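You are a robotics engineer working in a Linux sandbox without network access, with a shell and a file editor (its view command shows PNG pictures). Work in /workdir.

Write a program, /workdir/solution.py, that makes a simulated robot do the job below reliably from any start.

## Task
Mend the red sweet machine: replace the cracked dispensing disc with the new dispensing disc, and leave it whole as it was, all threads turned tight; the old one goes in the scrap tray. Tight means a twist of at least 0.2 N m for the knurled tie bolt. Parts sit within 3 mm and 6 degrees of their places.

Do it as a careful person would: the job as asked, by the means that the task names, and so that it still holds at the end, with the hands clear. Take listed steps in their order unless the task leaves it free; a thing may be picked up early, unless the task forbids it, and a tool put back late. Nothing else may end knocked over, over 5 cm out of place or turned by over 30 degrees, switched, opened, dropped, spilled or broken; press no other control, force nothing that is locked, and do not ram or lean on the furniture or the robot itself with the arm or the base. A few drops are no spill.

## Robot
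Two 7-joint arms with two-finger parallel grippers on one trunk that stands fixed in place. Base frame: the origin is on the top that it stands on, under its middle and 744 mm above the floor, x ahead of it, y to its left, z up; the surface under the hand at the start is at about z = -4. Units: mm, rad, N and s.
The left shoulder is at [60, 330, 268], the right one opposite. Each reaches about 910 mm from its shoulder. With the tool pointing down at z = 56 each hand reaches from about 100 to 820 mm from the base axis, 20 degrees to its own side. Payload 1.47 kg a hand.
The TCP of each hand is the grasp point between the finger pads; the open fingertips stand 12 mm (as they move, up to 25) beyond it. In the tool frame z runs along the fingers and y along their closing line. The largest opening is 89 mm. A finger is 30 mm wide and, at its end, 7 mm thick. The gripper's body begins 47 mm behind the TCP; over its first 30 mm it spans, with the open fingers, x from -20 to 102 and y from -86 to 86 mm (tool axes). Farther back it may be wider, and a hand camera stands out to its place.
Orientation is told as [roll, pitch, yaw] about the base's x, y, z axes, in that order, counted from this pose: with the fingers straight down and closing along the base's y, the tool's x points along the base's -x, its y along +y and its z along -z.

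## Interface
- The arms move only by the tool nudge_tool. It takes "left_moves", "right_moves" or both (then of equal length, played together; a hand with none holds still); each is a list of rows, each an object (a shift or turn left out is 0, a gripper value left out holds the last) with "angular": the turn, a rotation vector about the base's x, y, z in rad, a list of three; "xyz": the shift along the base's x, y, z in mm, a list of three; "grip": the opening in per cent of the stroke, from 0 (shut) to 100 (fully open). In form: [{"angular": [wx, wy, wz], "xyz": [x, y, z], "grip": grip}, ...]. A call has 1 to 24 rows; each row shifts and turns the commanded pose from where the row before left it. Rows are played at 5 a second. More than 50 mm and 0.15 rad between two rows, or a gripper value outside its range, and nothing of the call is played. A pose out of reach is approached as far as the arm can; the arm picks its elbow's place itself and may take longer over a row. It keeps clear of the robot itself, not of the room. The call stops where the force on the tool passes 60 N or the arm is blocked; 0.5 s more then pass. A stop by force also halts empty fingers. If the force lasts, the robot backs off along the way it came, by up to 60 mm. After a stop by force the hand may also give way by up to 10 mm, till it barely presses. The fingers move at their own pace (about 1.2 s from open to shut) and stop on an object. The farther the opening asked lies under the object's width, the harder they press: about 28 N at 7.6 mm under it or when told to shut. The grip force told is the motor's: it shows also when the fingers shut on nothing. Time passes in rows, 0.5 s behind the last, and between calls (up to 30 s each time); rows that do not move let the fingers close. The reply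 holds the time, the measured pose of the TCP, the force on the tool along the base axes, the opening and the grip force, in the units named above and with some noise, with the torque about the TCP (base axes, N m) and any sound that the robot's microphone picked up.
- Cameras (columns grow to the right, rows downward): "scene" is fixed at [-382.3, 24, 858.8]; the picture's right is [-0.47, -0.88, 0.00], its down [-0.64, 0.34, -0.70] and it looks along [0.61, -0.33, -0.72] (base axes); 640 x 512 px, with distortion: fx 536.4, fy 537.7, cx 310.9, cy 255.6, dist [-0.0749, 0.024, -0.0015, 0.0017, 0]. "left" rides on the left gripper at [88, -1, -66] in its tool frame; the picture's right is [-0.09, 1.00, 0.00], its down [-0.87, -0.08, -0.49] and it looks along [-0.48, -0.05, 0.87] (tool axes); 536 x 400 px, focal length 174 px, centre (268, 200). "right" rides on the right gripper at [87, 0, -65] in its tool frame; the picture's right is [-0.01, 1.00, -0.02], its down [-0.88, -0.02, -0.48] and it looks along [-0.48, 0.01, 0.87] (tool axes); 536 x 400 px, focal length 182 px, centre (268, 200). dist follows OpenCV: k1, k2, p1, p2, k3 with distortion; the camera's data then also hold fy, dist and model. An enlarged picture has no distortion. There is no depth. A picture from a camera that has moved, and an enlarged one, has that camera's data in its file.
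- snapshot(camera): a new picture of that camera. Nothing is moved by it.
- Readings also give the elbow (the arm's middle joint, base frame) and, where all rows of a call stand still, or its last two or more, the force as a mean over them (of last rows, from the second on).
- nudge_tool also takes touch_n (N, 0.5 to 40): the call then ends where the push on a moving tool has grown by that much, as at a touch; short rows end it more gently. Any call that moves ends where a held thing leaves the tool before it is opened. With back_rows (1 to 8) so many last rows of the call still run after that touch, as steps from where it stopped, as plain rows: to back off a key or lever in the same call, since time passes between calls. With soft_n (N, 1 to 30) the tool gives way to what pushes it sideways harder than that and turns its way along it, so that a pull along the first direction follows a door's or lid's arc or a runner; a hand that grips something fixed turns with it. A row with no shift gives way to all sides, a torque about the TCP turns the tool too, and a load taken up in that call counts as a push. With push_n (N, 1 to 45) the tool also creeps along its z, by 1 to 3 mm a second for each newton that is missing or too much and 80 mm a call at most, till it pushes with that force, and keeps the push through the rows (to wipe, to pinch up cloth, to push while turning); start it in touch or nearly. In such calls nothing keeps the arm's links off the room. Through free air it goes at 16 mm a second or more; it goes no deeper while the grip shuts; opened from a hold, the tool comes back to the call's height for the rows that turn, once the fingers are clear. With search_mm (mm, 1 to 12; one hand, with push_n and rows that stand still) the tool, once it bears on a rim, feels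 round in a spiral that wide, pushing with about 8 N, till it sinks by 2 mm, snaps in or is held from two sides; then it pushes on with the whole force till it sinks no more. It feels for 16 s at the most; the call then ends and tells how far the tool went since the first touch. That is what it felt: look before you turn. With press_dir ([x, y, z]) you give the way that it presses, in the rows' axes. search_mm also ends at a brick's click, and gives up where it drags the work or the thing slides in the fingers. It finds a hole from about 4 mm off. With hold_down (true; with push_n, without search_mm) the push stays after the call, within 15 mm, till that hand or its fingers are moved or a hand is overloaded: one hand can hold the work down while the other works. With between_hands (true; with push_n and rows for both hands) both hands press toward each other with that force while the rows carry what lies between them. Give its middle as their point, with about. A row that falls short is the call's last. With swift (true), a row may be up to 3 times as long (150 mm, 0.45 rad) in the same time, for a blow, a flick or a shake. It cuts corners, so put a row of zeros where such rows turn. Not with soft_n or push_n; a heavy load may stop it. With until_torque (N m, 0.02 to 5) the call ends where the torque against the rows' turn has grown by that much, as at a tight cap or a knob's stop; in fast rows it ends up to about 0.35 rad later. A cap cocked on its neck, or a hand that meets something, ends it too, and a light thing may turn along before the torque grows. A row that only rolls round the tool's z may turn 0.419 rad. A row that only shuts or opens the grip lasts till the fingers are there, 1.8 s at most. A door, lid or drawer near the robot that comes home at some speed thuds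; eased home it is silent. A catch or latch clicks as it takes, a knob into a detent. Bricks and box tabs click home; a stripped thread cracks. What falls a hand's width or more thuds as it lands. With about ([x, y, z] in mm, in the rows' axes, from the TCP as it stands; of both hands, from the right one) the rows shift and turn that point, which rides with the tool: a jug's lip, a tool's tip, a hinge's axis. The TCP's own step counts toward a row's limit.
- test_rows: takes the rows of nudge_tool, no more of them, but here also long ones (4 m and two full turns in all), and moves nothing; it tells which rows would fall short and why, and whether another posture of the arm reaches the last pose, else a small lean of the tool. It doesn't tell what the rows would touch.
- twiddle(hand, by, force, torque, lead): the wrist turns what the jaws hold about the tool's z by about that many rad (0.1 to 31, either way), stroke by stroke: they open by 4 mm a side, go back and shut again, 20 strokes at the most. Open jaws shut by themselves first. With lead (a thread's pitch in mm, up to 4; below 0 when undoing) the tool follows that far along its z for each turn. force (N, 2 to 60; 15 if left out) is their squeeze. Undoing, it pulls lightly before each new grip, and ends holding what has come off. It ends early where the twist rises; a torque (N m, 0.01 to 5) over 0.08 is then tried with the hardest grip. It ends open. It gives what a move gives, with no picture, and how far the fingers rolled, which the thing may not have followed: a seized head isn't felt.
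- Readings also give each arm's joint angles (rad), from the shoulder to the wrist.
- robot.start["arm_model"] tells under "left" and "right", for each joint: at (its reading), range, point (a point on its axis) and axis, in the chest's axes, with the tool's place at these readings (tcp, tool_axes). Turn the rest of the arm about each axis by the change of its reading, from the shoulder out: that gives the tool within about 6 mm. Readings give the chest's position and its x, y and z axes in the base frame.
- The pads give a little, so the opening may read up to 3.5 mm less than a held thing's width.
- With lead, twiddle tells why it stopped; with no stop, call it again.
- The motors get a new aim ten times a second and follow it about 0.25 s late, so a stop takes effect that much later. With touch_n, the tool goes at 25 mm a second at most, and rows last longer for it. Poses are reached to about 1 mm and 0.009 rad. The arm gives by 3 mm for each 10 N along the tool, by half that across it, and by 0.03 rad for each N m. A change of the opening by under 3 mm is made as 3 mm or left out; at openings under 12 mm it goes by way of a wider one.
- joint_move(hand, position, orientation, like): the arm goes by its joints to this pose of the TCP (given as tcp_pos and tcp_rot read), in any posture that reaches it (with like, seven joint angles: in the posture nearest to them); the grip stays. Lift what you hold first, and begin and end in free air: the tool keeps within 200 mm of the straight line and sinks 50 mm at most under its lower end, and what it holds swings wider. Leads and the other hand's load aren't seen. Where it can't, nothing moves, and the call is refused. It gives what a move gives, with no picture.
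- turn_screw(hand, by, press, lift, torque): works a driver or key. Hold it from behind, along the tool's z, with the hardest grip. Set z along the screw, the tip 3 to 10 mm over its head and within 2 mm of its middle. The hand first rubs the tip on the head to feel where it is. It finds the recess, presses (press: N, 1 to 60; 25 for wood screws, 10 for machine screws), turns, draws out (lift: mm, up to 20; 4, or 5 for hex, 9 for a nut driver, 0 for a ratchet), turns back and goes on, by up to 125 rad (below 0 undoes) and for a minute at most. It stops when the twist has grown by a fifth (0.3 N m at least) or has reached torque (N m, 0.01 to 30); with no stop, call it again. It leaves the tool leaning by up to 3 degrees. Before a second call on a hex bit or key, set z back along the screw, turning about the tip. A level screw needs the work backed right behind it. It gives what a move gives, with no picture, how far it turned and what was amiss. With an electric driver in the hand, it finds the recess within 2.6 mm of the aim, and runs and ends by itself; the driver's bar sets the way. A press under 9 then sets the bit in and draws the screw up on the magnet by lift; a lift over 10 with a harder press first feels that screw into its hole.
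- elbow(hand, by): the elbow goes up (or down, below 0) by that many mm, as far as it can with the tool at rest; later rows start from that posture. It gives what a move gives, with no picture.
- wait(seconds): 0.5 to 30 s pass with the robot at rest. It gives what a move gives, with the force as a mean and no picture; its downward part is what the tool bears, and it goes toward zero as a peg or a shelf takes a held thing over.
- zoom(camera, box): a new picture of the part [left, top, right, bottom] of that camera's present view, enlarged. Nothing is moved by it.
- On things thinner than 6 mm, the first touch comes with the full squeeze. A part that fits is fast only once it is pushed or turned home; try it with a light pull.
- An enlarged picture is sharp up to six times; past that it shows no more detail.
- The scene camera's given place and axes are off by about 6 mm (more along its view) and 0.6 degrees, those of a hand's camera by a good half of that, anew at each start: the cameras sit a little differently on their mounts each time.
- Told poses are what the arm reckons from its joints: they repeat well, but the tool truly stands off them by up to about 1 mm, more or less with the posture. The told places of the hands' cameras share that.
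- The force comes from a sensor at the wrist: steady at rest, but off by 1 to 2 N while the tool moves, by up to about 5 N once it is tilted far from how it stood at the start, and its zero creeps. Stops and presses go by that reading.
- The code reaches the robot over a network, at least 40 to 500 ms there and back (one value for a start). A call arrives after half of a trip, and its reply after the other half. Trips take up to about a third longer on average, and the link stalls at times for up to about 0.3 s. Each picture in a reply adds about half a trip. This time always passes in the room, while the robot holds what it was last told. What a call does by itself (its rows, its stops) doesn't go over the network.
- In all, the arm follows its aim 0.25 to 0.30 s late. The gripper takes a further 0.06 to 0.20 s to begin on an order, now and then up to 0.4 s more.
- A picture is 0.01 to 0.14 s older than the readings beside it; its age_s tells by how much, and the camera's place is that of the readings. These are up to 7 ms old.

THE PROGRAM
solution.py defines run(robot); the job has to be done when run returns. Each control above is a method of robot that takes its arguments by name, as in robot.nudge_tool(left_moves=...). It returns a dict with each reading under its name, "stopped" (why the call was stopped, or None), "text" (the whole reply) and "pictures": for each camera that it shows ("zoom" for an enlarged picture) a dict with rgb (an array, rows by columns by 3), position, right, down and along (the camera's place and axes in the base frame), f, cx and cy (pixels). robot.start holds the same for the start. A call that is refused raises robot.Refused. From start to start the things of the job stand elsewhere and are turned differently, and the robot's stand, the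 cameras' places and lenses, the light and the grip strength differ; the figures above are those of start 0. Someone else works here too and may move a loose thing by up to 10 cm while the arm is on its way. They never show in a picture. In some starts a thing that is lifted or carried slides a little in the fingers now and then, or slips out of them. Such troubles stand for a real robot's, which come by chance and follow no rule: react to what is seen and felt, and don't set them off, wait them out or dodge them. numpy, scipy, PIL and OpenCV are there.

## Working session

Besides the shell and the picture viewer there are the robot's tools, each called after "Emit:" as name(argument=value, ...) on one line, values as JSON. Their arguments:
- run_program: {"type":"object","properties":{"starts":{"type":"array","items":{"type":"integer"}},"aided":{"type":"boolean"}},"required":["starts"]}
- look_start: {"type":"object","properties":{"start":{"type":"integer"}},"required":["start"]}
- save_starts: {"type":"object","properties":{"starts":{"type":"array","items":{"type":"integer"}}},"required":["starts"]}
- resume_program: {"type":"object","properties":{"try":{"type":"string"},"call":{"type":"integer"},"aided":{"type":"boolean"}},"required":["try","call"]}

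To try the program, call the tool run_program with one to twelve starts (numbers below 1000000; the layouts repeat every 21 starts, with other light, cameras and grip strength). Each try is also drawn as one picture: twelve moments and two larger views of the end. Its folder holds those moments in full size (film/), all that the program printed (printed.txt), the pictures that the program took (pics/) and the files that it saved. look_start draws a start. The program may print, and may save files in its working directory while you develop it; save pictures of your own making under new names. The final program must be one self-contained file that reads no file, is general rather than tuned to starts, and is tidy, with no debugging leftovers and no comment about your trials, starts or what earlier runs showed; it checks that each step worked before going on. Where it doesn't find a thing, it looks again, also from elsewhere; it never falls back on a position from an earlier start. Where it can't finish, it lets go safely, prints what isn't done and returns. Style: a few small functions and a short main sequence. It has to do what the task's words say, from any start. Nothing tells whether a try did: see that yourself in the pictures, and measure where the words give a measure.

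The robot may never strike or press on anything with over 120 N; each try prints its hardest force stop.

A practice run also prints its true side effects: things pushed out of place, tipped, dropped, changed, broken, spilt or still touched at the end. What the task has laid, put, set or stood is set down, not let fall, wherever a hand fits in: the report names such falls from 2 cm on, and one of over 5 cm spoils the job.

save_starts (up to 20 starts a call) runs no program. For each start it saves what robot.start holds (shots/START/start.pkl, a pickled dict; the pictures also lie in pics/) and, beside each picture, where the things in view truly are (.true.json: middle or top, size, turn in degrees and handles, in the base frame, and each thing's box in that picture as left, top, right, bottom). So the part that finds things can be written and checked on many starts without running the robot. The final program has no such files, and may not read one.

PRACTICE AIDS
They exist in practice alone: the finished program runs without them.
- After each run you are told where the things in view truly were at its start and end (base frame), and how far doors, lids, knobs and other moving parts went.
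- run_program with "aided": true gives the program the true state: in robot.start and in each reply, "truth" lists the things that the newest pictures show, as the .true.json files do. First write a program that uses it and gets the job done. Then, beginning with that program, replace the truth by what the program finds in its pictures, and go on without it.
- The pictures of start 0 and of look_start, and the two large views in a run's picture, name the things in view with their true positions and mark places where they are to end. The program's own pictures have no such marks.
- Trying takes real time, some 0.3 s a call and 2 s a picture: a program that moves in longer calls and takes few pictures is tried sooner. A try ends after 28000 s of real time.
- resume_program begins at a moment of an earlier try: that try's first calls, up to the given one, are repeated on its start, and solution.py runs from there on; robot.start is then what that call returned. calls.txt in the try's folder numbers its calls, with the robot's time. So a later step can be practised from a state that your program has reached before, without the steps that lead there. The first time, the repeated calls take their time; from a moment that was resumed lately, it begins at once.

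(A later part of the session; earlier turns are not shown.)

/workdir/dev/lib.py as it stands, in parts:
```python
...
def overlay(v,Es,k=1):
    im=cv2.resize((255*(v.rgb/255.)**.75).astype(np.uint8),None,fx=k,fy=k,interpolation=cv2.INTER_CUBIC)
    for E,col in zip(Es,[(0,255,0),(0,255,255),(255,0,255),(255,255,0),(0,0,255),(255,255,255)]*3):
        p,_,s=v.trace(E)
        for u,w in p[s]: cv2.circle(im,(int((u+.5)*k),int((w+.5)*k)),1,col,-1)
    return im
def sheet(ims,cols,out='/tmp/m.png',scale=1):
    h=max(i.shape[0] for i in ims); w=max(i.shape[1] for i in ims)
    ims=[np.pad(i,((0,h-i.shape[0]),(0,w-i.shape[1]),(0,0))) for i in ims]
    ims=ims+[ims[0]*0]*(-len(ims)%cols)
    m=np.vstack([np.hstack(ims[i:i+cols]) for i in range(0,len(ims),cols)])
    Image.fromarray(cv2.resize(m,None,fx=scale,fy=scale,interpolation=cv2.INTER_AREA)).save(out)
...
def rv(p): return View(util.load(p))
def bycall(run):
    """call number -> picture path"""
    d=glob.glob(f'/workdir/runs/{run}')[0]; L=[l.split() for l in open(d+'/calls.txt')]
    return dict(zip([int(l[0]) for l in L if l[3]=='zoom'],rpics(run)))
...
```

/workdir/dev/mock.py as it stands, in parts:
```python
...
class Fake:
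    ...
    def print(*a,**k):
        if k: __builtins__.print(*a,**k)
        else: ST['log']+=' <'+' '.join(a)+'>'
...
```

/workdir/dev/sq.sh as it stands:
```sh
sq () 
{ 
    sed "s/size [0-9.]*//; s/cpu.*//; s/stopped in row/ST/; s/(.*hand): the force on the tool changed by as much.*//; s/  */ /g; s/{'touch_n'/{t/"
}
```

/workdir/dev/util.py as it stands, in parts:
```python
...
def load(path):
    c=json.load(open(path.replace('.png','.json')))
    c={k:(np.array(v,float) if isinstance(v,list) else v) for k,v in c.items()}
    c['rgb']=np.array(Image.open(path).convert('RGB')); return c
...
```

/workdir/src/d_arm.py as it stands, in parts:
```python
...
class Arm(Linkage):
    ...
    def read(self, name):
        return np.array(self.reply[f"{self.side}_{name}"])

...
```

View /workdir/runs/025_start40/film.png

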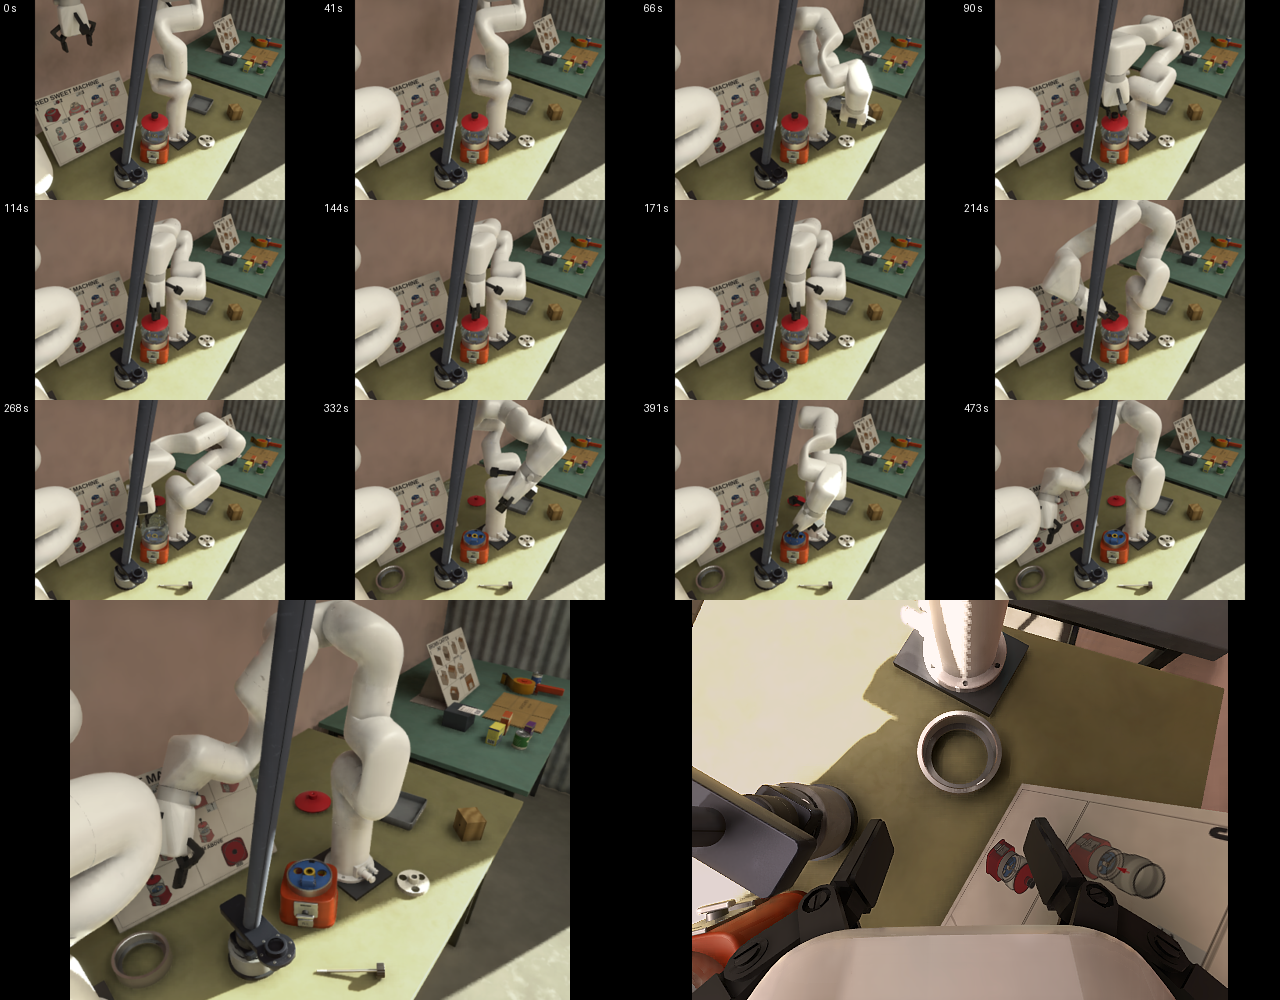

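View /workdir/runs/025_start25/film.png

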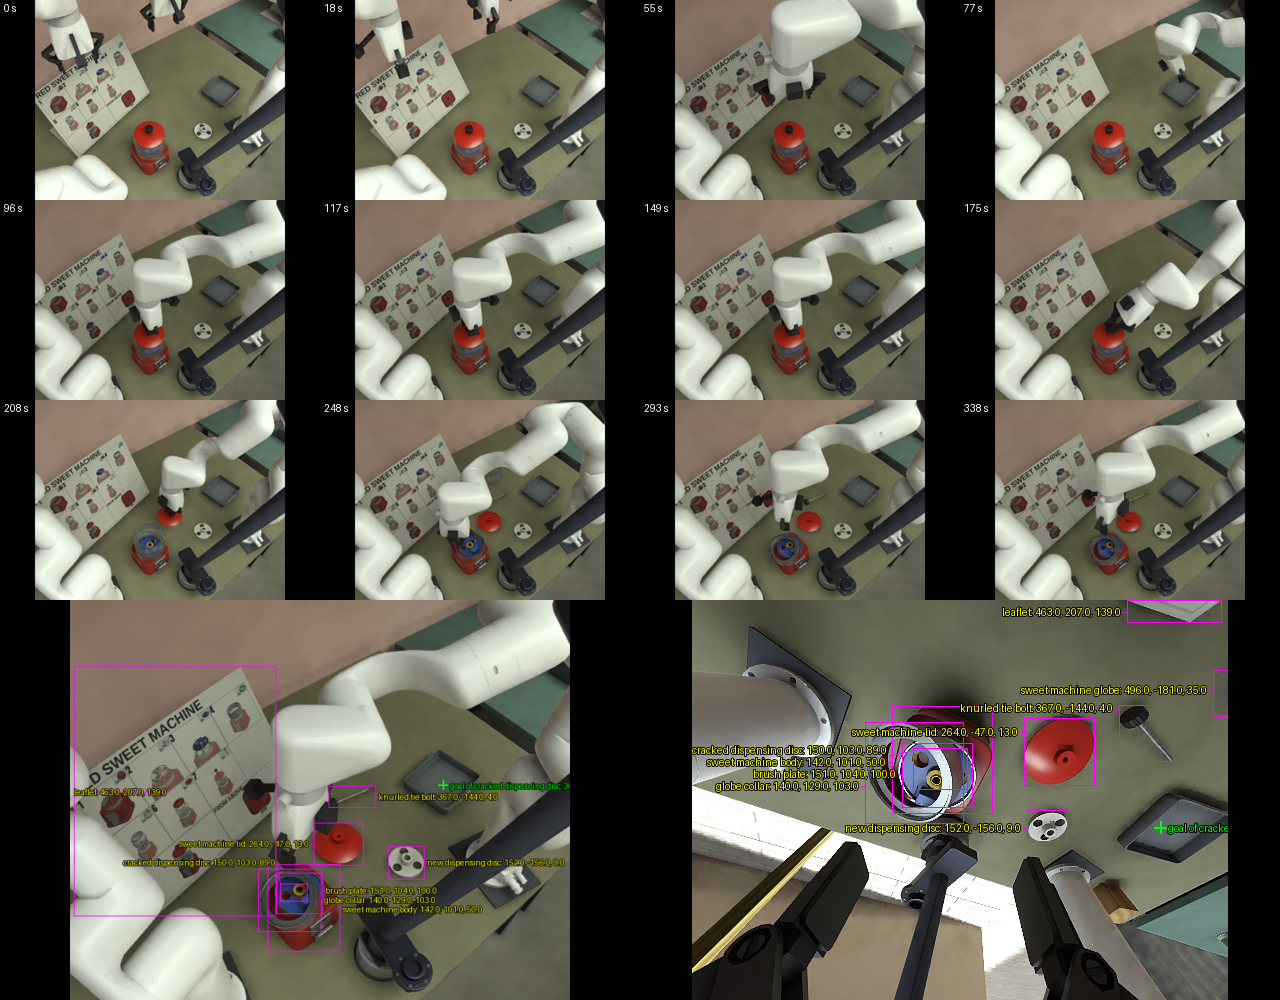

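```bash
cd /workdir; source dev/sq.sh; for s in 40 25; do echo == $s; awk '/===== take_off collar/{f=1} f' runs/025_start$s/log.txt | sq | head -24 | cut -c1-260; grep -E "measure|PRINT|end" runs/025_start$s/log.txt | sq | tail -32| cut -c1-200 | awk 'NR%2==0 || /end/'; done
```

```text
== 40
166 289.1 ===== take_off collar
167 292.0 . joint r [ 1.61 -0.81 0.11 2.66 -0.1 1.54 2.49] > [ 64.3 -138.6 235.5] F [0. 0.1 0. ] T [-0.03 -0.01 0. ] w 23.9 
168 292.0 measure collar True score 0.48 [ 33.23 -174.44 73.1 ] yaw -139.7 moved [ 0.5 0.74 -0.68] err [0.23 0.56 0.56] true yaw -138.0 tilt 0 z [73.0, 106.0] 
169 293.9 . nudge r 3r [ 0.1 0.9 -93.9] -0.00 > [ 64.4 -137.7 141.3] F [-0.3 -0.1 -0.1] T [ 0. -0.06 0.02] w 28.9 
170 295.7 . nudge r 6r [ -0. -0. -21.7] -0.00 {t: 4} > [ 64. -137.4 119.8] F [-0.3 0.1 0.4] T [ 0. -0.04 0.02] w 28.9 
171 297.1 . nudge r 1r [0. 0. 0.] 0.00 > [ 64.3 -137.8 119.8] F [ 1.7 -1.8 0.7] T [-0.04 -0.06 0.16] w 16.1 
172 299.5 . nudge r 9r [ 0. 0. 115.7] 0.00 > [ 63.8 -137.8 235.8] F [-0.1 0.2 -1.5] T [ 0.01 -0.09 0.01] w 15.6 
172 299.5 REFUSED joint_move [ 1.05 -0.56 0.14 2.43 0.38 1.32 -1.78] [103.63 -14.17 276.73] it found no way there; nothing moved
173 302.2 . joint r [ 1.46 -0.88 0.27 2.7 -0.1 1.3 1.57] > [ 72.5 -90.4 241.5] F [-0.1 0.3 -0.2] T [-0.05 -0.03 -0.01] w 0.0 stopped (right hand): the held thing left the tool; the commanded pose is now the measured one 
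173 302.2 . dev 2.73 [ 0.37 -0.35 0.28 0.25 -0.38 0.22 2.73] [-111.78 -98.31 -32.32]
173 302.2 PRINT Trying again: the collar slipped out of the fingers.
174 303.4 . nudge r 1r [0. 0. 0.] 0.00 > [ 72.5 -90.4 241.5] F [ 0. 0.3 -0.2] T [-0.05 -0.02 -0.01] w 23.9 
174 303.4 ===== take_off collar
175 304.7 . joint r [ 1.31 -1.06 0.09 2.67 0.09 1.53 1.87] > [ 81.2 -138.4 273.3] F [-0.1 0.6 -0.1] T [-0.09 -0.01 0.01] w 23.9 
177 306.7 . joint r [ 1.72 -1.07 0.29 2.89 0.18 1.39 2.33] > [ -12.4 -164.7 188.7] F [ 0.3 0.4 -0.1] T [-0.05 0.05 0. ] w 23.9 
178 306.7 measure collar False score 0.14 [ 1.29 -173.02 -2.85] yaw -89.4 moved [0. 0. 0.] err [-131.71 -357.02 3.61] true yaw 125.0 tilt 179 z [-7.0, 27.0] 
179 309.0 . joint r [ 1.65 -1.06 -0.12 2.67 -0.1 1.53 1.59] > [ 81.3 -137.7 273.5] F [-0.3 0.6 0.3] T [-0.09 -0.05 0. ] w 23.9 
181 311.5 . joint r [ 2.48 -0.69 0.05 2.77 -0.2 1.4 2.58] > [ -60.2 -182.8 176.5] F [-0.4 -0.1 -0.3] T [ 0.01 -0.08 0.01] w 23.9 
182 311.5 measure collar False score 0.10 [ 1.74 -183.14 -2.85] yaw -89.4 moved [0. 0. 0.] err [-131.26 -367.14 3.61] true yaw 125.0 tilt 179 z [-7.0, 27.0] 
183 313.4 . joint r [ 2.33 -0.58 0.1 2.54 -0.28 1.56 2.46] > [ -53.5 -137.5 238.7] F [-0.2 0. -0.5] T [-0.01 -0.07 0. ] w 23.9 
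185 315.2 . joint r [ 2.3 -0.87 0.12 2.87 -0.19 1.44 2.41] > [ -16.7 -182.7 176.7] F [-0.2 0.2 -0.2] T [-0.03 -0.05 -0.01] w 23.9 
186 315.2 measure collar False score 0.13 [ 44.64 -182.75 -2.85] yaw -89.4 moved [0. 0. 0.] err [ -88.36 -366.75 3.61] true yaw 125.0 tilt 179 z [-7.0, 27.0] 
187 317.7 . joint r [ 1.44 -1.05 0.01 2.67 0.01 1.52 2.5 ] > [ 81.5 -137.7 273.6] F [-0.3 0.3 0. ] T [-0.04 -0.05 0.01] w 23.9 
189 321.3 . joint r [ 1.16 -0.13 -0.13 2.77 -1.22 -0.34 0.76] > [134. 81.5 147.9] F [-0.6 0.8 -0.5] T [-0.06 -0.07 -0.04] w 23.9 
283 436.3 measure collar False score 0.24 [133.66 181.29 2.74] yaw -89.4 moved [0. 0. 0.] err [ 0.66 -2.71 9.19] true yaw 125.0 tilt 179 z [-7.0, 27.0] 
288 442.4 measure collar True score 0.26 [133.65 181.47 2.54] yaw -89.4 moved [ 1.92 -1.56 6.35] err [ 0.65 -2.53 8.99] true yaw 125.0 tilt 179 z [-7.0, 27.0] 
290 446.2 PRINT Trying again: the collar is not where it should be.
299 456.3 measure collar False score 0.24 [131.25 182.4 -5.3 ] yaw -89.4 moved [0. 0. 0.] err [-1.75 -1.6 1.16] true yaw 125.0 tilt 179 z [-7.0, 27.0] 
307 467.1 measure collar False score 0.24 [131.32 185.79 -6.85] yaw -89.4 moved [0. 0. 0.] err [-1.68 1.79 -0.39] true yaw 125.0 tilt 179 z [-7.0, 27.0] 
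311 471.8 PRINT Trying again: the collar is lost.
312 473.1 PRINT Not done: take off the brush plate
312 473.1 PRINT Not done: scrap the cracked disc
312 473.1 PRINT Not done: fit the brush plate
312 473.1 PRINT Not done: fit the globe
312 473.1 PRINT Not done: fit the tie bolt
312 473.1 end sweet machine body [28.0, -170.0, 48.0] -138.0 0 [-7.0, 103.0]
312 473.1 end new dispensing disc [-83.0, -407.0, 6.0] 111.0 0 [-7.0, 20.0]
312 473.1 end brush plate [33.0, -176.0, 98.0] -138.0 0 [86.0, 111.0]
312 473.1 end globe collar [133.0, 184.0, 10.0] 125.0 179 [-7.0, 27.0]
312 473.1 end sweet machine globe [476.0, -366.0, 33.0] 126.0 0 [-7.0, 73.0]
312 473.1 end sweet machine lid [327.0, -441.0, 11.0] 104.0 0 [-7.0, 30.0]
312 473.1 end knurled tie bolt [-155.0, -121.0, 2.0] -40.0 84 [-25.0, 28.0]
312 473.1 end cracked dispensing disc [33.0, -176.0, 87.0] -138.0 0 [73.0, 101.0]
312 473.1 end scrap tray [130.0, -609.0, 7.0] -72.0 0 [-7.0, 20.0]
== 25
121 241.4 ===== take_off collar
122 246.2 . joint r [ 1.27 0.05 0.07 1.96 -0.01 1.13 1.86] > [173.2 144. 234. ] F [ 0.7 0.2 -0.1] T [-0.03 0.1 0.01] w 24.0 
123 246.2 measure collar True score 0.49 [149.76 103.27 74.98] yaw -77.7 moved [-0.24 0.09 -0.61] err [-0.24 0.27 0.27] true yaw -77.0 tilt 0 z [75.0, 107.0] 
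124 248.1 . nudge r 3r [ -0.1 0.5 -93.6] 0.00 > [173.4 145.4 141. ] F [0.2 0. 0.4] T [0.03 0.03 0. ] w 28.8 
125 250.0 . nudge r 6r [ -0.3 -0.9 -22.6] 0.00 {t: 4} > [173.3 144.5 118. ] F [ 0.1 -0.3 -0.1] T [0.05 0.02 0. ] w 28.8 
126 251.5 . nudge r 1r [0. 0. 0.] 0.00 > [173.3 144.4 118.1] F [ 0.1 -0.1 0.1] T [ 0.03 0.02 -0.04] w 17.3 
127 253.6 . nudge r 9r [ 0. 0. 115.9] 0.00 > [173.8 144.3 215. ] F [ 0.4 -0.3 -0.2] T [ 0.03 0.06 -0.01] w 0.0 ST 8 (right hand): the held thing left the tool; the commanded pose is now the measured one 
127 253.6 PRINT Trying again: the collar slipped out of the fingers.
128 255.1 . nudge r 1r [0. 0. 0.] 0.00 > [173.6 144.3 214.9] F [ 0.3 0.1 -0.2] T [-0.01 0.06 -0.01] w 24.0 
128 255.1 ===== take_off collar
129 257.8 . joint r [ 1.22 -0.12 0.13 1.81 0.02 1.45 0.31] > [149.6 102.7 356.2] F [-0.1 -0.3 -0.1] T [ 0.06 0. -0.01] w 24.0 
129 257.8 . dev 0.14 [-0.14 -0. 0.13 0. 0.02 -0. -0.01] [-0.4 -0.47 0.45]
131 260.1 . joint r [ 1.24 -0.11 0.23 2.3 -0.02 0.86 0.44] > [108.2 109.6 188.3] F [ 0.3 -0.5 -0.1] T [0.08 0.05 0.01] w 24.0 
131 260.1 . dev 0.11 [-0.11 -0. 0.1 -0. 0.02 0. -0.01] [-0.08 0.12 -0.06]
132 260.1 measure collar False score 0.10 [116.26 123.31 -2.76] yaw -77.7 moved [0. 0. 0.] err [-23.74 -5.69 -89.47] true yaw -80.0 tilt 20 z [66.0, 140.0] 
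133 262.0 . joint r [ 1.2 -0.18 0.18 2.29 0.01 0.93 0.33] > [144.8 93.3 216.8] F [ 0.2 0. -0.2] T [ 0. 0.04 -0.01] w 24.0 
134 262.0 measure collar False score 0.24 [150. 103.17 75.59] yaw -77.7 moved [0. 0. 0.] err [ 10. -25.83 -11.12] true yaw -80.0 tilt 20 z [66.0, 140.0] 
135 264.1 . joint r [ 1.23 -0.53 0.21 2.48 0.02 0.95 0.37] > [115.1 42.5 267.4] F [0.4 0.1 0.2] T [-0.02 0.06 0.01] w 24.0 
137 266.3 . joint r [ 1.18 -0.03 0.26 2.21 -0.04 0.87 0.42] > [125. 132.6 189.3] F [ 0. -0.8 -0.3] T [0.09 0.02 0.01] w 24.0 
137 266.3 . dev 0.13 [-0.13 0. 0.13 -0. 0. 0. -0. ] [ 0.18 0.31 -0.24]
138 266.3 measure collar False score 0.03 [132.81 146.12 -1.58] yaw -77.7 moved [0. 0. 0.] err [ -7.19 17.12 -88.29] true yaw -80.0 tilt 20 z [66.0, 140.0] 
139 268.1 . joint r [ 1.15 -0.18 0.22 2.29 0.01 0.94 0.32] > [144.7 93.6 217.4] F [ 0. -0.2 -0.1] T [ 0.03 0. -0.01] w 24.0 
140 268.1 measure collar True score 0.38 [140.6 127.87 78.47] yaw -77.7 moved [-9.41 24.69 2.87] err [ 0.6 -1.13 -8.24] true yaw -80.0 tilt 20 z [66.0, 140.0] 
140 268.1 find_again collar None score 0.38 [140.6 127.87 78.47] yaw -77.7 moved [-9.41 24.69 2.87] err [ 0.6 -1.13 -8.24] true yaw -80.0 tilt 20 z [66.0, 140.0] 
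176 311.0 measure collar True score 0.34 [138.93 126.63 79.2 ] yaw -77.7 moved [ 0.12 -0.05 0.09] err [-1.07 -2.37 -7.51] true yaw -80.0 tilt 20 z [66.0, 140.0] 
178 314.6 PRINT Trying again: the collar is not where it should be.
185 322.4 measure collar True score 0.28 [137.24 126.6 76.41] yaw -77.7 moved [-1.69 -0.04 -2.79] err [ -2.76 -2.4 -10.29] true yaw -80.0 tilt 20 z [66.0, 140.0] 
187 325.6 PRINT Trying again: the collar is not where it should be.
194 332.4 measure collar True score 0.34 [139.18 127.09 79.56] yaw -77.7 moved [1.94 0.5 3.15] err [-0.82 -1.91 -7.15] true yaw -80.0 tilt 20 z [66.0, 140.0] 
196 335.9 PRINT Trying again: the collar is not where it should be.
197 337.5 PRINT Not done: take off the brush plate
197 337.5 PRINT Not done: scrap the cracked disc
197 337.5 PRINT Not done: fit the brush plate
197 337.5 PRINT Not done: fit the globe
197 337.5 PRINT Not done: fit the tie bolt
197 337.5 end sweet machine body [142.0, 101.0, 50.0] -77.0 0 [-5.0, 104.0]
197 337.5 end new dispensing disc [152.0, -156.0, 9.0] -51.0 0 [-5.0, 22.0]
197 337.5 end brush plate [151.0, 104.0, 100.0] -81.0 0 [88.0, 113.0]
197 337.5 end globe collar [140.0, 129.0, 103.0] -80.0 20 [66.0, 140.0]
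197 337.5 end sweet machine globe [496.0, -181.0, 35.0] -153.0 0 [-5.0, 75.0]
197 337.5 end sweet machine lid [264.0, -47.0, 13.0] -121.0 0 [-5.0, 32.0]
197 337.5 end knurled tie bolt [367.0, -144.0, 4.0] 180.0 84 [-22.0, 30.0]
197 337.5 end cracked dispensing disc [150.0, 103.0, 89.0] -77.0 0 [75.0, 102.0]
197 337.5 end scrap tray [302.0, -361.0, 9.0] -72.0 0 [-5.0, 23.0]
```

```bash
cd /workdir; source dev/sq.sh; for f in $(grep -l "slipped" runs/*/log.txt); do echo == $f; grep -B2 "slipped" $f | grep -v -e "^--" -e " dev " | sq | sed 's/F \[.*\] w/w/; s/(.* hand): the held thing left.*/LEFT/' | cut -c1-150; done; ls runs | sed 's/_.*//' | uniq -c | tail -12
```

```text
== runs/015_start0/log.txt
1172 1583.7 . nudge r 4r [ 0.5 -0.2 -100.9] 0.00 > [171.1 66.8 62.5] w 23.6 
1173 1584.3 . nudge r 9r [ 0. 0. -26.] 0.00 {t: 3} > [171.1 66.4 60.5] w 0.0 ST 1 LEFT
1173 1584.3 PRINT The job is not finished: the lid slipped out of the fingers.
== runs/015_start10/log.txt
125 256.5 PRINT Trying again: no clear way was found for the arm.
126 261.8 . joint l [ 0.97 0.08 0.04 1.92 -0.01 1.14 -1.38] > [325.5 -88.2 235.2] w 0.0 stopped LEFT
126 261.8 PRINT The job is not finished: the brush plate slipped out of the fingers.
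== runs/015_start5/log.txt
369 684.8 . nudge l 9r [ 0. 0. 115.8] 0.00 > [277.4 562.2 213. ] w 4.0 
370 686.5 . joint l [-0.57 -0.55 -0.02 2.55 -0.01 1.14 0.81] > [317.4 505.6 227. ] w 0.0 stopped LEFT
370 686.5 PRINT Trying again: the globe slipped out of the fingers.
== runs/017_start0/log.txt
139 254.8 . nudge r 9r [ 0. 0. 115.4] 0.00 > [ 184.5 -112.6 232.7] w 16.8 
140 257.4 . joint r [-0.06 0. -0.25 2.07 0. 1.08 -1.51] > [ 503.8 -470.7 219. ] w 0.0 stopped LEFT
140 257.4 PRINT Trying again: the collar slipped out of the fingers.
== runs/017_start2/log.txt
170 308.8 held new disc None [-0.14 -0.02 0.07] [0.03] err [0.24 0.04 0.54] true yaw -166.0 tilt 0 z [-3.0, 26.0]
171 311.0 . nudge r 9r [ 0. 0. 115.3] 0.00 > [349.3 71.7 120.5] w 0.0 ST 7 LEFT
171 311.0 PRINT Trying again: the new disc slipped out of the fingers.
== runs/024_start19/log.txt
133 225.7 . nudge r 4r [ -1.6 -1. -94.7] 0.00 > [-214.3 -138.1 63.4] w 25.3 
134 226.2 . nudge r 21r [ 0. 0. -60.] 0.00 {t: 3} > [-214.1 -138. 63.7] w 0.0 ST 1 LEFT
134 226.2 PRINT Trying again: the tie bolt slipped out of the fingers.
250 402.3 held cracked disc None [ 0.08 -0.07 0.27] [-0.13] err [-0.36 -0.61 0.21] true yaw -138.0 tilt 0 z [73.0, 101.0]
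251 404.7 . nudge r 9r [ 0. 0. 114.9] 0.00 > [ 38.4 -170.5 230.4] w 0.0 ST 9 LEFT
251 404.7 PRINT Trying again: the cracked disc slipped out of the fingers.
461 710.4 held globe None [ 0.12 -1.22 0.61] [0.18] err [-0.87 0.67 -1.12] true yaw 116.0 tilt 0 z [-7.0, 73.0]
462 712.2 . nudge r 9r [ 0. 0. 114.4] 0.00 > [ 508.7 -388.7 162.2] w 0.0 ST 6 LEFT
462 712.2 PRINT Trying again: the globe slipped out of the fingers.
473 727.0 held globe None [ 0.28 -0.28 0.71] [0.2] err [-1.36 -0.4 -1.12] true yaw 110.0 tilt 0 z [-7.0, 73.0]
474 729.0 . nudge r 9r [ 0. 0. 113.8] 0.00 > [ 541.7 -422.3 172. ] w 0.0 ST 7 LEFT
474 729.0 PRINT Trying again: the globe slipped out of the fingers.
== runs/025_start25/log.txt
126 251.5 . nudge r 1r [0. 0. 0.] 0.00 > [173.3 144.4 118.1] w 17.3 
127 253.6 . nudge r 9r [ 0. 0. 115.9] 0.00 > [173.8 144.3 215. ] w 0.0 ST 8 LEFT
127 253.6 PRINT Trying again: the collar slipped out of the fingers.
== runs/025_start30/log.txt
108 215.8 . joint l [ 0.87 0.47 0.06 1.59 -0.03 1.07 -1.41] > [ 418.8 -144.4 164. ] w 27.6 
109 217.4 . nudge l 3r [ 0.2 -0.4 -70.3] -0.01 > [ 419.1 -145. 93.8] w 0.0 ST 3 LEFT
109 217.4 PRINT Trying again: the lid slipped out of the fingers.
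== runs/025_start40/log.txt
173 302.2 . joint r [ 1.46 -0.88 0.27 2.7 -0.1 1.3 1.57] > [ 72.5 -90.4 241.5] w 0.0 stopped LEFT
173 302.2 PRINT Trying again: the collar slipped out of the fingers.
      9 014
      6 015
      8 016
      8 017
      1 018
      4 019
      1 020
      4 021
      3 022
     12 023
     12 024
     12 025
```

```bash
cd /workdir; source dev/sq.sh; for s in 31 39; do echo == $s; grep -B6 -A9 "did not close" runs/025_start$s/log.txt | sq | cut -c1-200; done
```

```text
== 31
165 345.3 ===== fit new disc
166 350.6 . joint r [ 1.11 0.31 -0.03 1.89 0.01 0.95 2. ] > [308.9 145.2 145. ] F [ 0.1 -0.7 0.1] T [0.1 0.02 0. ] w 37.6 
167 350.6 measure new disc True score 0.65 [308.38 145.22 -9.62] yaw 67.6 moved [-0.1 0.13 0.28] err [ 0.38 0.22 -0.15] true yaw -172.0 tilt 0 z [-9.0, 19.0] 
168 352.6 . nudge r 3r [ -0.5 0. -92.5] 0.00 > [308. 145.1 53.1] F [-0.1 -0.7 0.3] T [ 0.1 -0.01 0.01] w 37.6 
169 354.5 . nudge r 6r [ 0.4 0.1 -22.6] -0.00 {t: 4} > [308.6 145.4 30.5] F [ 0. -0.5 -0.6] T [0.08 0.02 0.01] w 37.6 
170 356.2 . nudge r 1r [0. 0. 0.] 0.00 > [308.5 145.2 30.1] F [ 0.3 -0.6 -0.2] T [0.08 0.05 0. ] w 0.0 
170 356.2 PRINT Trying again: the fingers did not close on the new disc.
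171 357.7 . nudge r 1r [0. 0. 0.] 0.00 > [308.5 145.2 30.1] F [ 0.1 -0.7 0. ] T [0.1 0.03 0. ] w 24.0 
172 359.0 . nudge r 3r [ 0. 0. 40.] 0.00 > [308.7 145.8 70.3] F [ 0.3 -0.5 -0.2] T [0.07 0.05 0. ] w 24.0 
172 359.0 ===== fit new disc
173 361.4 . joint r [ 1.22 -0.21 0.04 2. -0.17 1.17 0.79] > [231.4 101. 340.9] F [-0.4 -0.8 -0.1] T [ 0.11 -0.04 0.02] w 24.0 
175 363.4 . joint r [ 1.1 -0.03 -0.07 2.24 -0.06 0.84 0.55] > [305.2 61. 179.1] F [-0.2 -0.7 0.1] T [ 0.09 -0.01 0.01] w 24.0 
176 363.4 measure new disc True score 0.60 [317.75 66.42 -9.9 ] yaw 67.6 moved [-0.57 -2.05 -1.25] err [-0.25 0.42 -0.42] true yaw -172.0 tilt 0 z [-9.0, 19.0] 
176 363.4 find_again new disc None score 0.60 [317.75 66.42 -9.9 ] yaw 67.6 moved [ 9.37 -78.79 -0.28] err [-0.25 0.42 -0.42] true yaw -172.0 tilt 0 z [-9.0, 19.0] 
177 369.0 . joint r [ 1.03 0.11 -0.04 2.16 0.01 0.87 -0.72] > [317.7 66.7 145.7] F [ 0.1 -0.5 -0.3] T [0.06 0.03 0.01] w 24.0 
178 369.0 measure new disc True score 0.66 [318.15 65.97 -9.58] yaw 67.6 moved [ 0.39 -0.45 0.31] err [ 0.15 -0.03 -0.11] true yaw -172.0 tilt 0 z [-9.0, 19.0] 
== 39
232 432.3 ===== fit lid
233 437.2 . joint r [-0.11 -0.12 0.04 2.38 0. 0.89 2.07] > [ 464.5 -357.9 160.3] F [-0.2 0.4 -0.1] T [-0.07 -0.03 0. ] w 24.0 
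234 437.2 measure lid True score 0.58 [ 464.23 -357.42 -6.31] yaw -32.7 moved [-0.08 0.35 -0.37] err [ 0.23 -0.42 -0.45] true yaw -60.0 tilt 0 z [-6.0, 31.0] 
235 439.8 . nudge r 3r [ -0.3 0.5 -93. ] -0.00 > [ 464. -357.7 67.9] F [-0.2 0.1 0.4] T [-0.02 -0.02 0. ] w 38.1 
236 441.6 . nudge r 6r [ 0.2 0.3 -22.6] 0.01 {t: 4} > [ 464.7 -357.2 45.1] F [-0.2 0. 0.3] T [ 0. -0.02 0. ] w 38.1 
237 443.3 . nudge r 1r [0. 0. 0.] 0.00 > [ 464.7 -357.3 45.1] F [ 0. -0.1 0.4] T [ 0.01 -0.01 0. ] w 0.0 
237 443.3 PRINT Trying again: the fingers did not close on the lid.
238 444.5 . nudge r 1r [0. 0. 0.] 0.00 > [ 464.7 -357.3 45.1] F [-0.1 0.1 0.2] T [-0.03 -0.01 0. ] w 24.0 
239 445.7 . nudge r 3r [ 0. 0. 40.] 0.00 > [ 464.3 -357.5 85.2] F [ 0.2 0.2 -0.1] T [-0.04 0.02 0. ] w 24.0 
239 445.7 ===== fit lid
240 447.9 . joint r [ 0.31 -0.98 0.08 2.88 -0.4 0.95 1.07] > [ 348. -290.4 239.6] F [-0.1 -0.2 0.4] T [0.04 0.01 0.01] w 24.0 
242 450.0 . joint r [-0.02 -0.33 0.02 2.64 -0.4 0.51 0.84] > [ 471.6 -349.4 178.6] F [-0.5 0.3 0.2] T [-0.05 -0.05 0. ] w 24.0 
243 450.0 measure lid True score 0.64 [ 524.62 -381.17 -6.44] yaw -32.7 moved [-0.76 -1.02 -0.43] err [ 0.62 -0.17 -0.57] true yaw -60.0 tilt 0 z [-6.0, 31.0] 
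243 450.0 find_again lid None score 0.64 [ 524.62 -381.17 -6.44] yaw -32.7 moved [ 60.39 -23.75 -0.12] err [ 0.62 -0.17 -0.57] true yaw -60.0 tilt 0 z [-6.0, 31.0] 
244 453.6 . joint r [-0.06 0.07 -0.06 2.16 0.01 0.91 0.98] > [ 524.5 -381.4 160.2] F [-0.1 0.3 0.3] T [-0.06 -0.03 -0.01] w 24.0 
245 453.6 measure lid True score 0.58 [ 524.91 -381.1 -6.31] yaw -32.7 moved [0.29 0.07 0.13] err [ 0.91 -0.1 -0.44] true yaw -60.0 tilt 0 z [-6.0, 31.0] 
```

```bash
cd /workdir; source dev/sq.sh; for f in runs/024_start19 runs/025_start30 runs/017_start0 runs/017_start2 runs/015_start5; do echo == $f; grep -E "measure .* True|slipped|find_again" $f/log.txt | grep -B1 -A1 slipped | grep -v "^--" | sq | cut -c1-170; done; sed -n 1,3p runs/025_start25/calls.txt | cut -c1-300; python3 - <<'E'
import json,glob
f=sorted(glob.glob('/workdir/shots/42/pics/*.true.json'))[0]; print(open(f).read()[:900])
E
```

```text
== runs/024_start19
123 210.0 measure tie bolt True score 0.44 [ 33.97 -174.49 213.42] yaw -145.4 moved [0.95 1.37 0. ] err [ 0.97 1.51 -0.55] true yaw 27.0 tilt 0 z [94.0, 229.0] 
134 226.2 PRINT Trying again: the tie bolt slipped out of the fingers.
139 232.0 measure tie bolt True score 0.38 [-187.59 -112.57 6.24] yaw -134.7 moved [-0.5 0.7 0. ] err [ 0.78 -0.78 -0.68] true yaw -26.0 tilt 84 z [-22.0, 26.0] 
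246 397.3 measure cracked disc True score 0.60 [ 32.68 -175.65 73.13] yaw -17.3 moved [-0.14 0.83 0.23] err [-0.32 0.35 0.21] true yaw -138.0 tilt 0 z [73.0, 101.0] 
251 404.7 PRINT Trying again: the cracked disc slipped out of the fingers.
255 410.6 measure scrap tray True score 0.47 [ 128.72 -610.47 -7.85] yaw 108.7 moved [ 0.97 -2.4 0. ] err [-1.28 -1.47 0.03] true yaw -72.0 tilt 0 z [-7.0, 20.0] 
457 704.3 measure globe True score 0.35 [ 460.55 -373.46 -8.43] yaw -106.2 moved [ 0. -0.23 -0.06] err [-0.45 -0.46 -1.12] true yaw 115.0 tilt 0 z [-7.0, 73.0] 
462 712.2 PRINT Trying again: the globe slipped out of the fingers.
467 717.7 measure globe True score 0.36 [ 507.7 -386.94 -8.85] yaw -106.2 moved [-0.71 -0.09 -1.16] err [-0.3 -0.94 -1.54] true yaw 110.0 tilt 0 z [-7.0, 73.0] 
469 721.8 measure globe True score 0.36 [ 507.01 -386.79 -8.43] yaw -106.2 moved [-0.7 0.14 0.42] err [-0.99 -0.79 -1.12] true yaw 110.0 tilt 0 z [-7.0, 73.0] 
474 729.0 PRINT Trying again: the globe slipped out of the fingers.
479 734.7 measure globe True score 0.36 [ 535.98 -414.5 -8.85] yaw -106.2 moved [-1.63 0.11 -2.4 ] err [-1.02 -0.5 -1.54] true yaw 109.0 tilt 0 z [-7.0, 73.0] 
== runs/025_start30
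102 204.2 measure lid True score 0.66 [467.74 57.67 183.1 ] yaw -0.0 moved [0.06 0.64 0.03] err [-0.26 0.67 1. ] true yaw 31.0 tilt 0 z [182.0, 221.0] 
109 217.4 PRINT Trying again: the lid slipped out of the fingers.
114 221.7 measure lid True score 0.61 [ 419.55 -144.2 -5.49] yaw 45.3 moved [-0.33 1.2 -0.66] err [-0.45 -0.2 0.4 ] true yaw 79.0 tilt 0 z [-6.0, 33.0] 
== runs/017_start0
134 246.9 measure collar True score 0.44 [ 181.07 -159.44 74.58] yaw -53.2 moved [-2.65 0.58 -0.29] err [-0.93 -0.44 -0.33] true yaw -53.0 tilt 0 z [75.0, 106.0] 
140 257.4 PRINT Trying again: the collar slipped out of the fingers.
145 263.6 measure collar True score 0.42 [ 518.31 -545.8 -3.62] yaw -159.4 moved [2.08 1.12 0.33] err [0.31 0.2 0.47] true yaw -130.0 tilt 0 z [-4.0, 28.0] 
== runs/017_start2
166 302.8 measure new disc True score 0.65 [349.17 71.97 -3.4 ] yaw 74.5 moved [ 0.91 -2.59 -0.76] err [ 0.17 -0.03 0.54] true yaw -166.0 tilt 0 z [-3.0, 26.0] 
171 311.0 PRINT Trying again: the new disc slipped out of the fingers.
176 316.0 measure new disc True score 0.64 [350.1 72.09 -3.7 ] yaw 62.8 moved [ 1.23 0.44 -1.07] err [0.1 0.09 0.23] true yaw -177.0 tilt 0 z [-3.0, 26.0] 
== runs/015_start5
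365 676.0 measure globe True score 0.31 [229.44 562.46 2.94] yaw 90.0 moved [-0.18 1.59 -0.02] err [1.44 1.46 6.9 ] true yaw 11.0 tilt 0 z [-5.0, 74.0] 
370 686.5 PRINT Trying again: the globe slipped out of the fingers.
426 792.9 measure globe True score 0.10 [ 40.83 317.75 1.68] yaw 80.0 moved [-8.64 -0.81 4.35] err [-261.17 -173.25 -13.36] true yaw 106.0 tilt 90 z [-9.0, 116.0] 
1 0.2 s snapshot
2 2.9 s joint_move
3 3.1 s snapshotTraceback (most recent call last):
  File "<stdin>", line 2, in <module>
IndexError: list index out of range
```

```bash
cd /workdir; cat dev/mkresume.py; cat dev/mock.py; cat dev/util.py | head -50; python3 - <<'E'
import sys; sys.path.insert(0,'dev')
from lib import *
a=bycall('025_start40'); b=bycall('025_start25')
sheet([overlay(rv(p),[]) for p in (a[288],a[299],a[307],b[140],b[176],b[194])],3,scale=.7)
E
```

```text
"""mkresume.py run call > file: code that rebuilds the room for a resumed run"""
import sys,glob,pickle,base64
d=glob.glob(f'/workdir/runs/{sys.argv[1]}')[0]; S=pickle.load(open(d+'/states.pkl','rb')); st=S[max(k for k in S if k<=int(sys.argv[2]))]
print(f'''
def _room(robot):
    import base64
    st = _pickle.loads(base64.b64decode({base64.b64encode(pickle.dumps(st))!r}))
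    start = dict(robot.start); start.update(robot.r.wait(seconds=.5)); start["pictures"] = {{s: robot.snapshot(camera=s)["pictures"][s] for s in SIDES}}
    start.setdefault("arm_model", {pickle.load(open('/workdir/shots/0/start.pkl','rb'))['arm_model']!r}); robot.start = start
    room = Room(robot)
    if room.arm.side != st['side']: room.arm, room.idle = room.idle, room.arm
    for t in room.things:
        for k, v in st['things'][t.name].items(): setattr(t, k, v)
    for a in room.arm, room.idle: a.camera_fix = st['fix'][a.side]
    return room
''')
"""kinematic dry run of the plan on the surveyed layouts"""
exec(open('/workdir/dev/lib.py').read())
import pickle,os,traceback
cv2.setNumThreads(1)
class Fake:
    class Refused(Exception): pass
    def __init__(s,start): s.start=start
def setq(a,q):
    T=a.frames(q[None])[0,8]; a.reply=dict(a.reply); k=a.side
    a.reply.update({k+'_joint angles':q,k+'_tcp_pos':T[:3,3],k+'_tcp_rot':Rotation.from_matrix((T@DOWN)[:3,:3]).as_euler('xyz')})
ST={}
def jump(a,q): ST['jumps']+=1; ST['path']+=abs(q-a.posture).max(); setq(a,q); return True
def nudge(a,shift,turn=(0,0,0),pace=40,swing=.14,opening=None,**st):
    if opening: a.reply[a.side+'_grip_width']=opening
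    hit=st.get('touch_n') and a.load is not None
    if hit and abs(shift[2]+60)<1e-6: shift=-45*UP
    T=a.tool; q=a.posture[None]
    for k in np.linspace(0,1,3+int(norm(turn)*4)):
        P=frame(turn=np.multiply(turn,k))@T; P[:3,3]=T[:3,3]+np.multiply(shift,k); q,ok=a.steer(q,P,4)
    if not ok[0] or (q<a.low).any() or (q>a.high).any(): ST['log']+=' !LIMIT'
    setq(a,q[0])
    if 'until_torque' in st: ST['wound']=ST.get('wound',0)+abs(turn[2]); return ST['wound']>33
    return bool(hit)
def grip(a,w):
    a.load=None; a.reply[a.side+'_grip_width']=w or ST['part'].width*ST['part'].size
Arm.jump,Arm.nudge,Arm.grip=jump,nudge,grip
import copy
Arm.look=lambda *a:copy.copy(ST['V'][0])
def locate(view,edges,reach,twist,fine=.8): assert len(edges)>20; return np.eye(4),1
def refine(model,spread,slacks,shown=None): model(spread*0); ST['log']+=' cal'*bool(shown); return spread*0
_pick=pick
def pick(room,part,grasp,*a):
    ST['part']=part; ST['log']+=' %s:%s%d'%(room.arm.side[0].upper(),part.name.split()[0][:3],round(np.degrees(np.arcsin(grasp[2,0])))); _pick(room,part,grasp,*a)
_rk=reach_knob
def reach_knob(*a):
    ST['part']=a[0].bolt; r=_rk(*a); ST['log']+=' knob%.1f'%r; return r
_survey=look_for
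def look_around(room):
    for c in util.survey(ST['s'])[0]:
        if c['cam']=='scene': continue
        v=View(c); l=c['read']; k=c['cam']; T=frame(l[k+'_tcp_pos'],Rotation.from_euler('xyz',l[k+'_tcp_rot']).as_rotvec())@DOWN
        f=hand_balls(89)[:IN_SIGHT]; v.hide(moved(f[:,:3],T),f[:,3]); room.views.append(v)
    ST['V']=room.views
def look_for(room,m=None):
    f=f"/tmp/W{ST['s']}.pkl"
    if os.path.exists(f):
        look_around(room)
        for t in room.things: t.pose,t.size=pickle.load(open(f,'rb'))[t.name]
    else:
        v=Room.visit; Room.visit=lambda *a,**k:None
        try: _survey(room,room.machine)
        finally: Room.visit=v
        pickle.dump({t.name:(t.pose,t.size) for t in room.things},open(f,'wb'))
    T={**util.truth(ST['s']),**util.survey(ST['s'])[1]}
    for t,n in((room.machine,'sweet machine lid'),(room.new,'new dispensing disc'),(room.tray,'gum scrap'),(room.leaflet,'leaflet'),(room.stand,'bolt stand')):
        if t.pose is None: ST['log']+=' NO-'+t.name
        elif n in T and norm(t.pose[:2,3]-(T[n].get('centre') or T[n]['top'])[:2])>14: ST['log']+=' BAD-'+t.name
    return True
survey=look_for
_nt=note_turn_of
def note_turn_of(room,part,*a):
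    part.pose=frame(part.pose[:3,3])@spin(np.radians({**util.truth(ST['s']),**util.survey(ST['s'])[1]}['brush plate']['yaw'])); return _nt(room,part,*a)
_route=Room.route
def route(self,goal,*a):
    try: return _route(self,goal,*a)
    except Trouble:
        ends=np.array([self.arm.posture,goal]); P=np.linspace(*ends,15); ST['log']+=' NOROUTE'
        print(ST['s'],ST['log'],'ends',ends,self.clearance(P,self.arm.hand),self.arm.frames(P)[:,8,:3,3].T,self.idle.tool[:3,3],sep='\n',file=open('/tmp/noroute.txt','a'))
        raise
Room.route=route
if __name__=='__main__':
  for s in map(int,sys.argv[1:]):
    ST.update(s=s,jumps=0,path=0,log=''); t=time.time()
    def print(*a,**k):
        if k: __builtins__.print(*a,**k)
        else: ST['log']+=' <'+' '.join(a)+'>'
    run(Fake(util.survey(s)[2][0]))
    print(s,ST['log'],'| jumps',ST['jumps'],'rad',round(ST['path']),'cpu',round(time.time()-t),flush=True)
import numpy as np, json, pickle, cv2
from PIL import Image
def load(path):
    c=json.load(open(path.replace('.png','.json')))
    c={k:(np.array(v,float) if isinstance(v,list) else v) for k,v in c.items()}
    c['rgb']=np.array(Image.open(path).convert('RGB')); return c
def proj(c,P):
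    v=np.asarray(P,float)-c['position']; z=v@c['along']; z=np.where(z>1,z,np.nan)
    x=v@c['right']/z; y=v@c['down']/z
    if 'dist' in c:
        k1,k2,p1,p2,k3=c['dist']; r=x*x+y*y; g=1+k1*r+k2*r*r+k3*r**3
        x,y=x*g+2*p1*x*y+p2*(r+2*x*x), y*g+p1*(r+2*y*y)+2*p2*x*y
        x=np.where(r<1.5,x,np.nan)
    return np.stack([c['cx']+c['f']*x,c['cy']+c.get('fy',c['f'])*y],-1)
def ray(c,u,v):
    return c['along']+(u-c['cx'])/c['f']*c['right']+(v-c['cy'])/c.get('fy',c['f'])*c['down']
def onplane(c,u,v,z):
    d=ray(c,u,v); return c['position']+d*(z-c['position'][2])/d[2]
def ortho(c,ctr,half,z,res):
    g=np.arange(-half,half,res)
    X,Y=np.meshgrid(ctr[0]+g,ctr[1]-g)
    uv=np.nan_to_num(proj(c,np.stack([X,Y,np.full_like(X,z)],-1)),nan=-99).astype(np.float32)
    return cv2.remap(c['rgb'],uv[...,0],uv[...,1],cv2.INTER_LINEAR)
def truth(s):
    T={}
    import glob
    for d in glob.glob('/workdir/shots/*'):
        if int(d.split('/')[-1])%21==s%21:
            for c in ['scene','left','right']:
                for t in json.load(open(f'{d}/pics/000_{c}.true.json'))['things']: T.setdefault(t['name'],t)
    return T
def start(s): return pickle.load(open(f'/workdir/shots/{s}/start.pkl','rb'))
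import glob
def survey(s):
    L=pickle.load(open(glob.glob(f'/workdir/runs/01[34]_start{s}/survey.pkl')[0],'rb'))
    V=[];T={}
    for l in L:
        for k,c in l['pictures'].items():
            c={a:(np.array(v,float) if isinstance(v,list) else v) for a,v in c.items()}; c['cam']=k; c['read']=l; V.append(c)
        for t in l.get('truth',[]): T.setdefault(t['name'],t)
    return V,T,L
```

View /tmp/m.png

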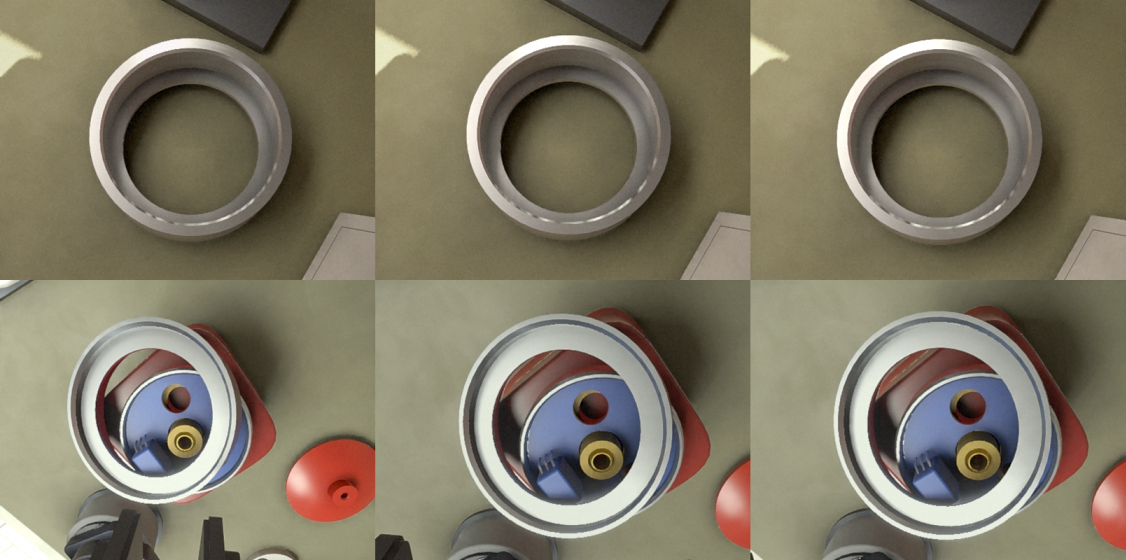

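```bash
cd /workdir; ls shots | tr '\n' ' '; python3 - <<'E'
import json,glob
for t in json.load(open('/workdir/shots/0/pics/000_scene.true.json'))['things'][:5]: print(t)
E
```

```text
0 1 10 11 12 13 14 15 16 17 18 19 2 20 21 22 23 24 25 26 27 28 29 3 30 31 32 33 34 35 36 37 38 39 4 5 6 7 8 9 {'name': 'sweet machine body', 'centre': [177.0, -164.0, 50.0], 'size': [126.0, 142.0, 108.0], 'yaw': -53.0, 'tilt': 0, 'foot_top_z': [-4.0, 104.0], 'box': [217, 305, 297, 378]}
{'name': 'new dispensing disc', 'centre': [90.0, -470.0, 9.0], 'size': [75.0, 75.0, 27.0], 'yaw': 84.0, 'tilt': 0, 'foot_top_z': [-4.0, 23.0], 'box': [399, 302, 438, 335]}
{'name': 'brush plate', 'centre': [184.0, -159.0, 99.0], 'size': [85.0, 85.0, 24.0], 'yaw': -53.0, 'tilt': 0, 'foot_top_z': [87.0, 111.0], 'box': [231, 302, 277, 331]}
{'name': 'globe collar', 'centre': [184.0, -159.0, 91.0], 'size': [109.0, 109.0, 32.0], 'yaw': -53.0, 'tilt': 0, 'foot_top_z': [75.0, 106.0], 'box': [223, 295, 285, 346]}
{'name': 'sweet machine globe', 'centre': [184.0, -159.0, 137.0], 'size': [117.0, 114.0, 79.0], 'yaw': -53.0, 'tilt': 0, 'foot_top_z': [98.0, 177.0], 'box': [218, 285, 286, 334]}
```

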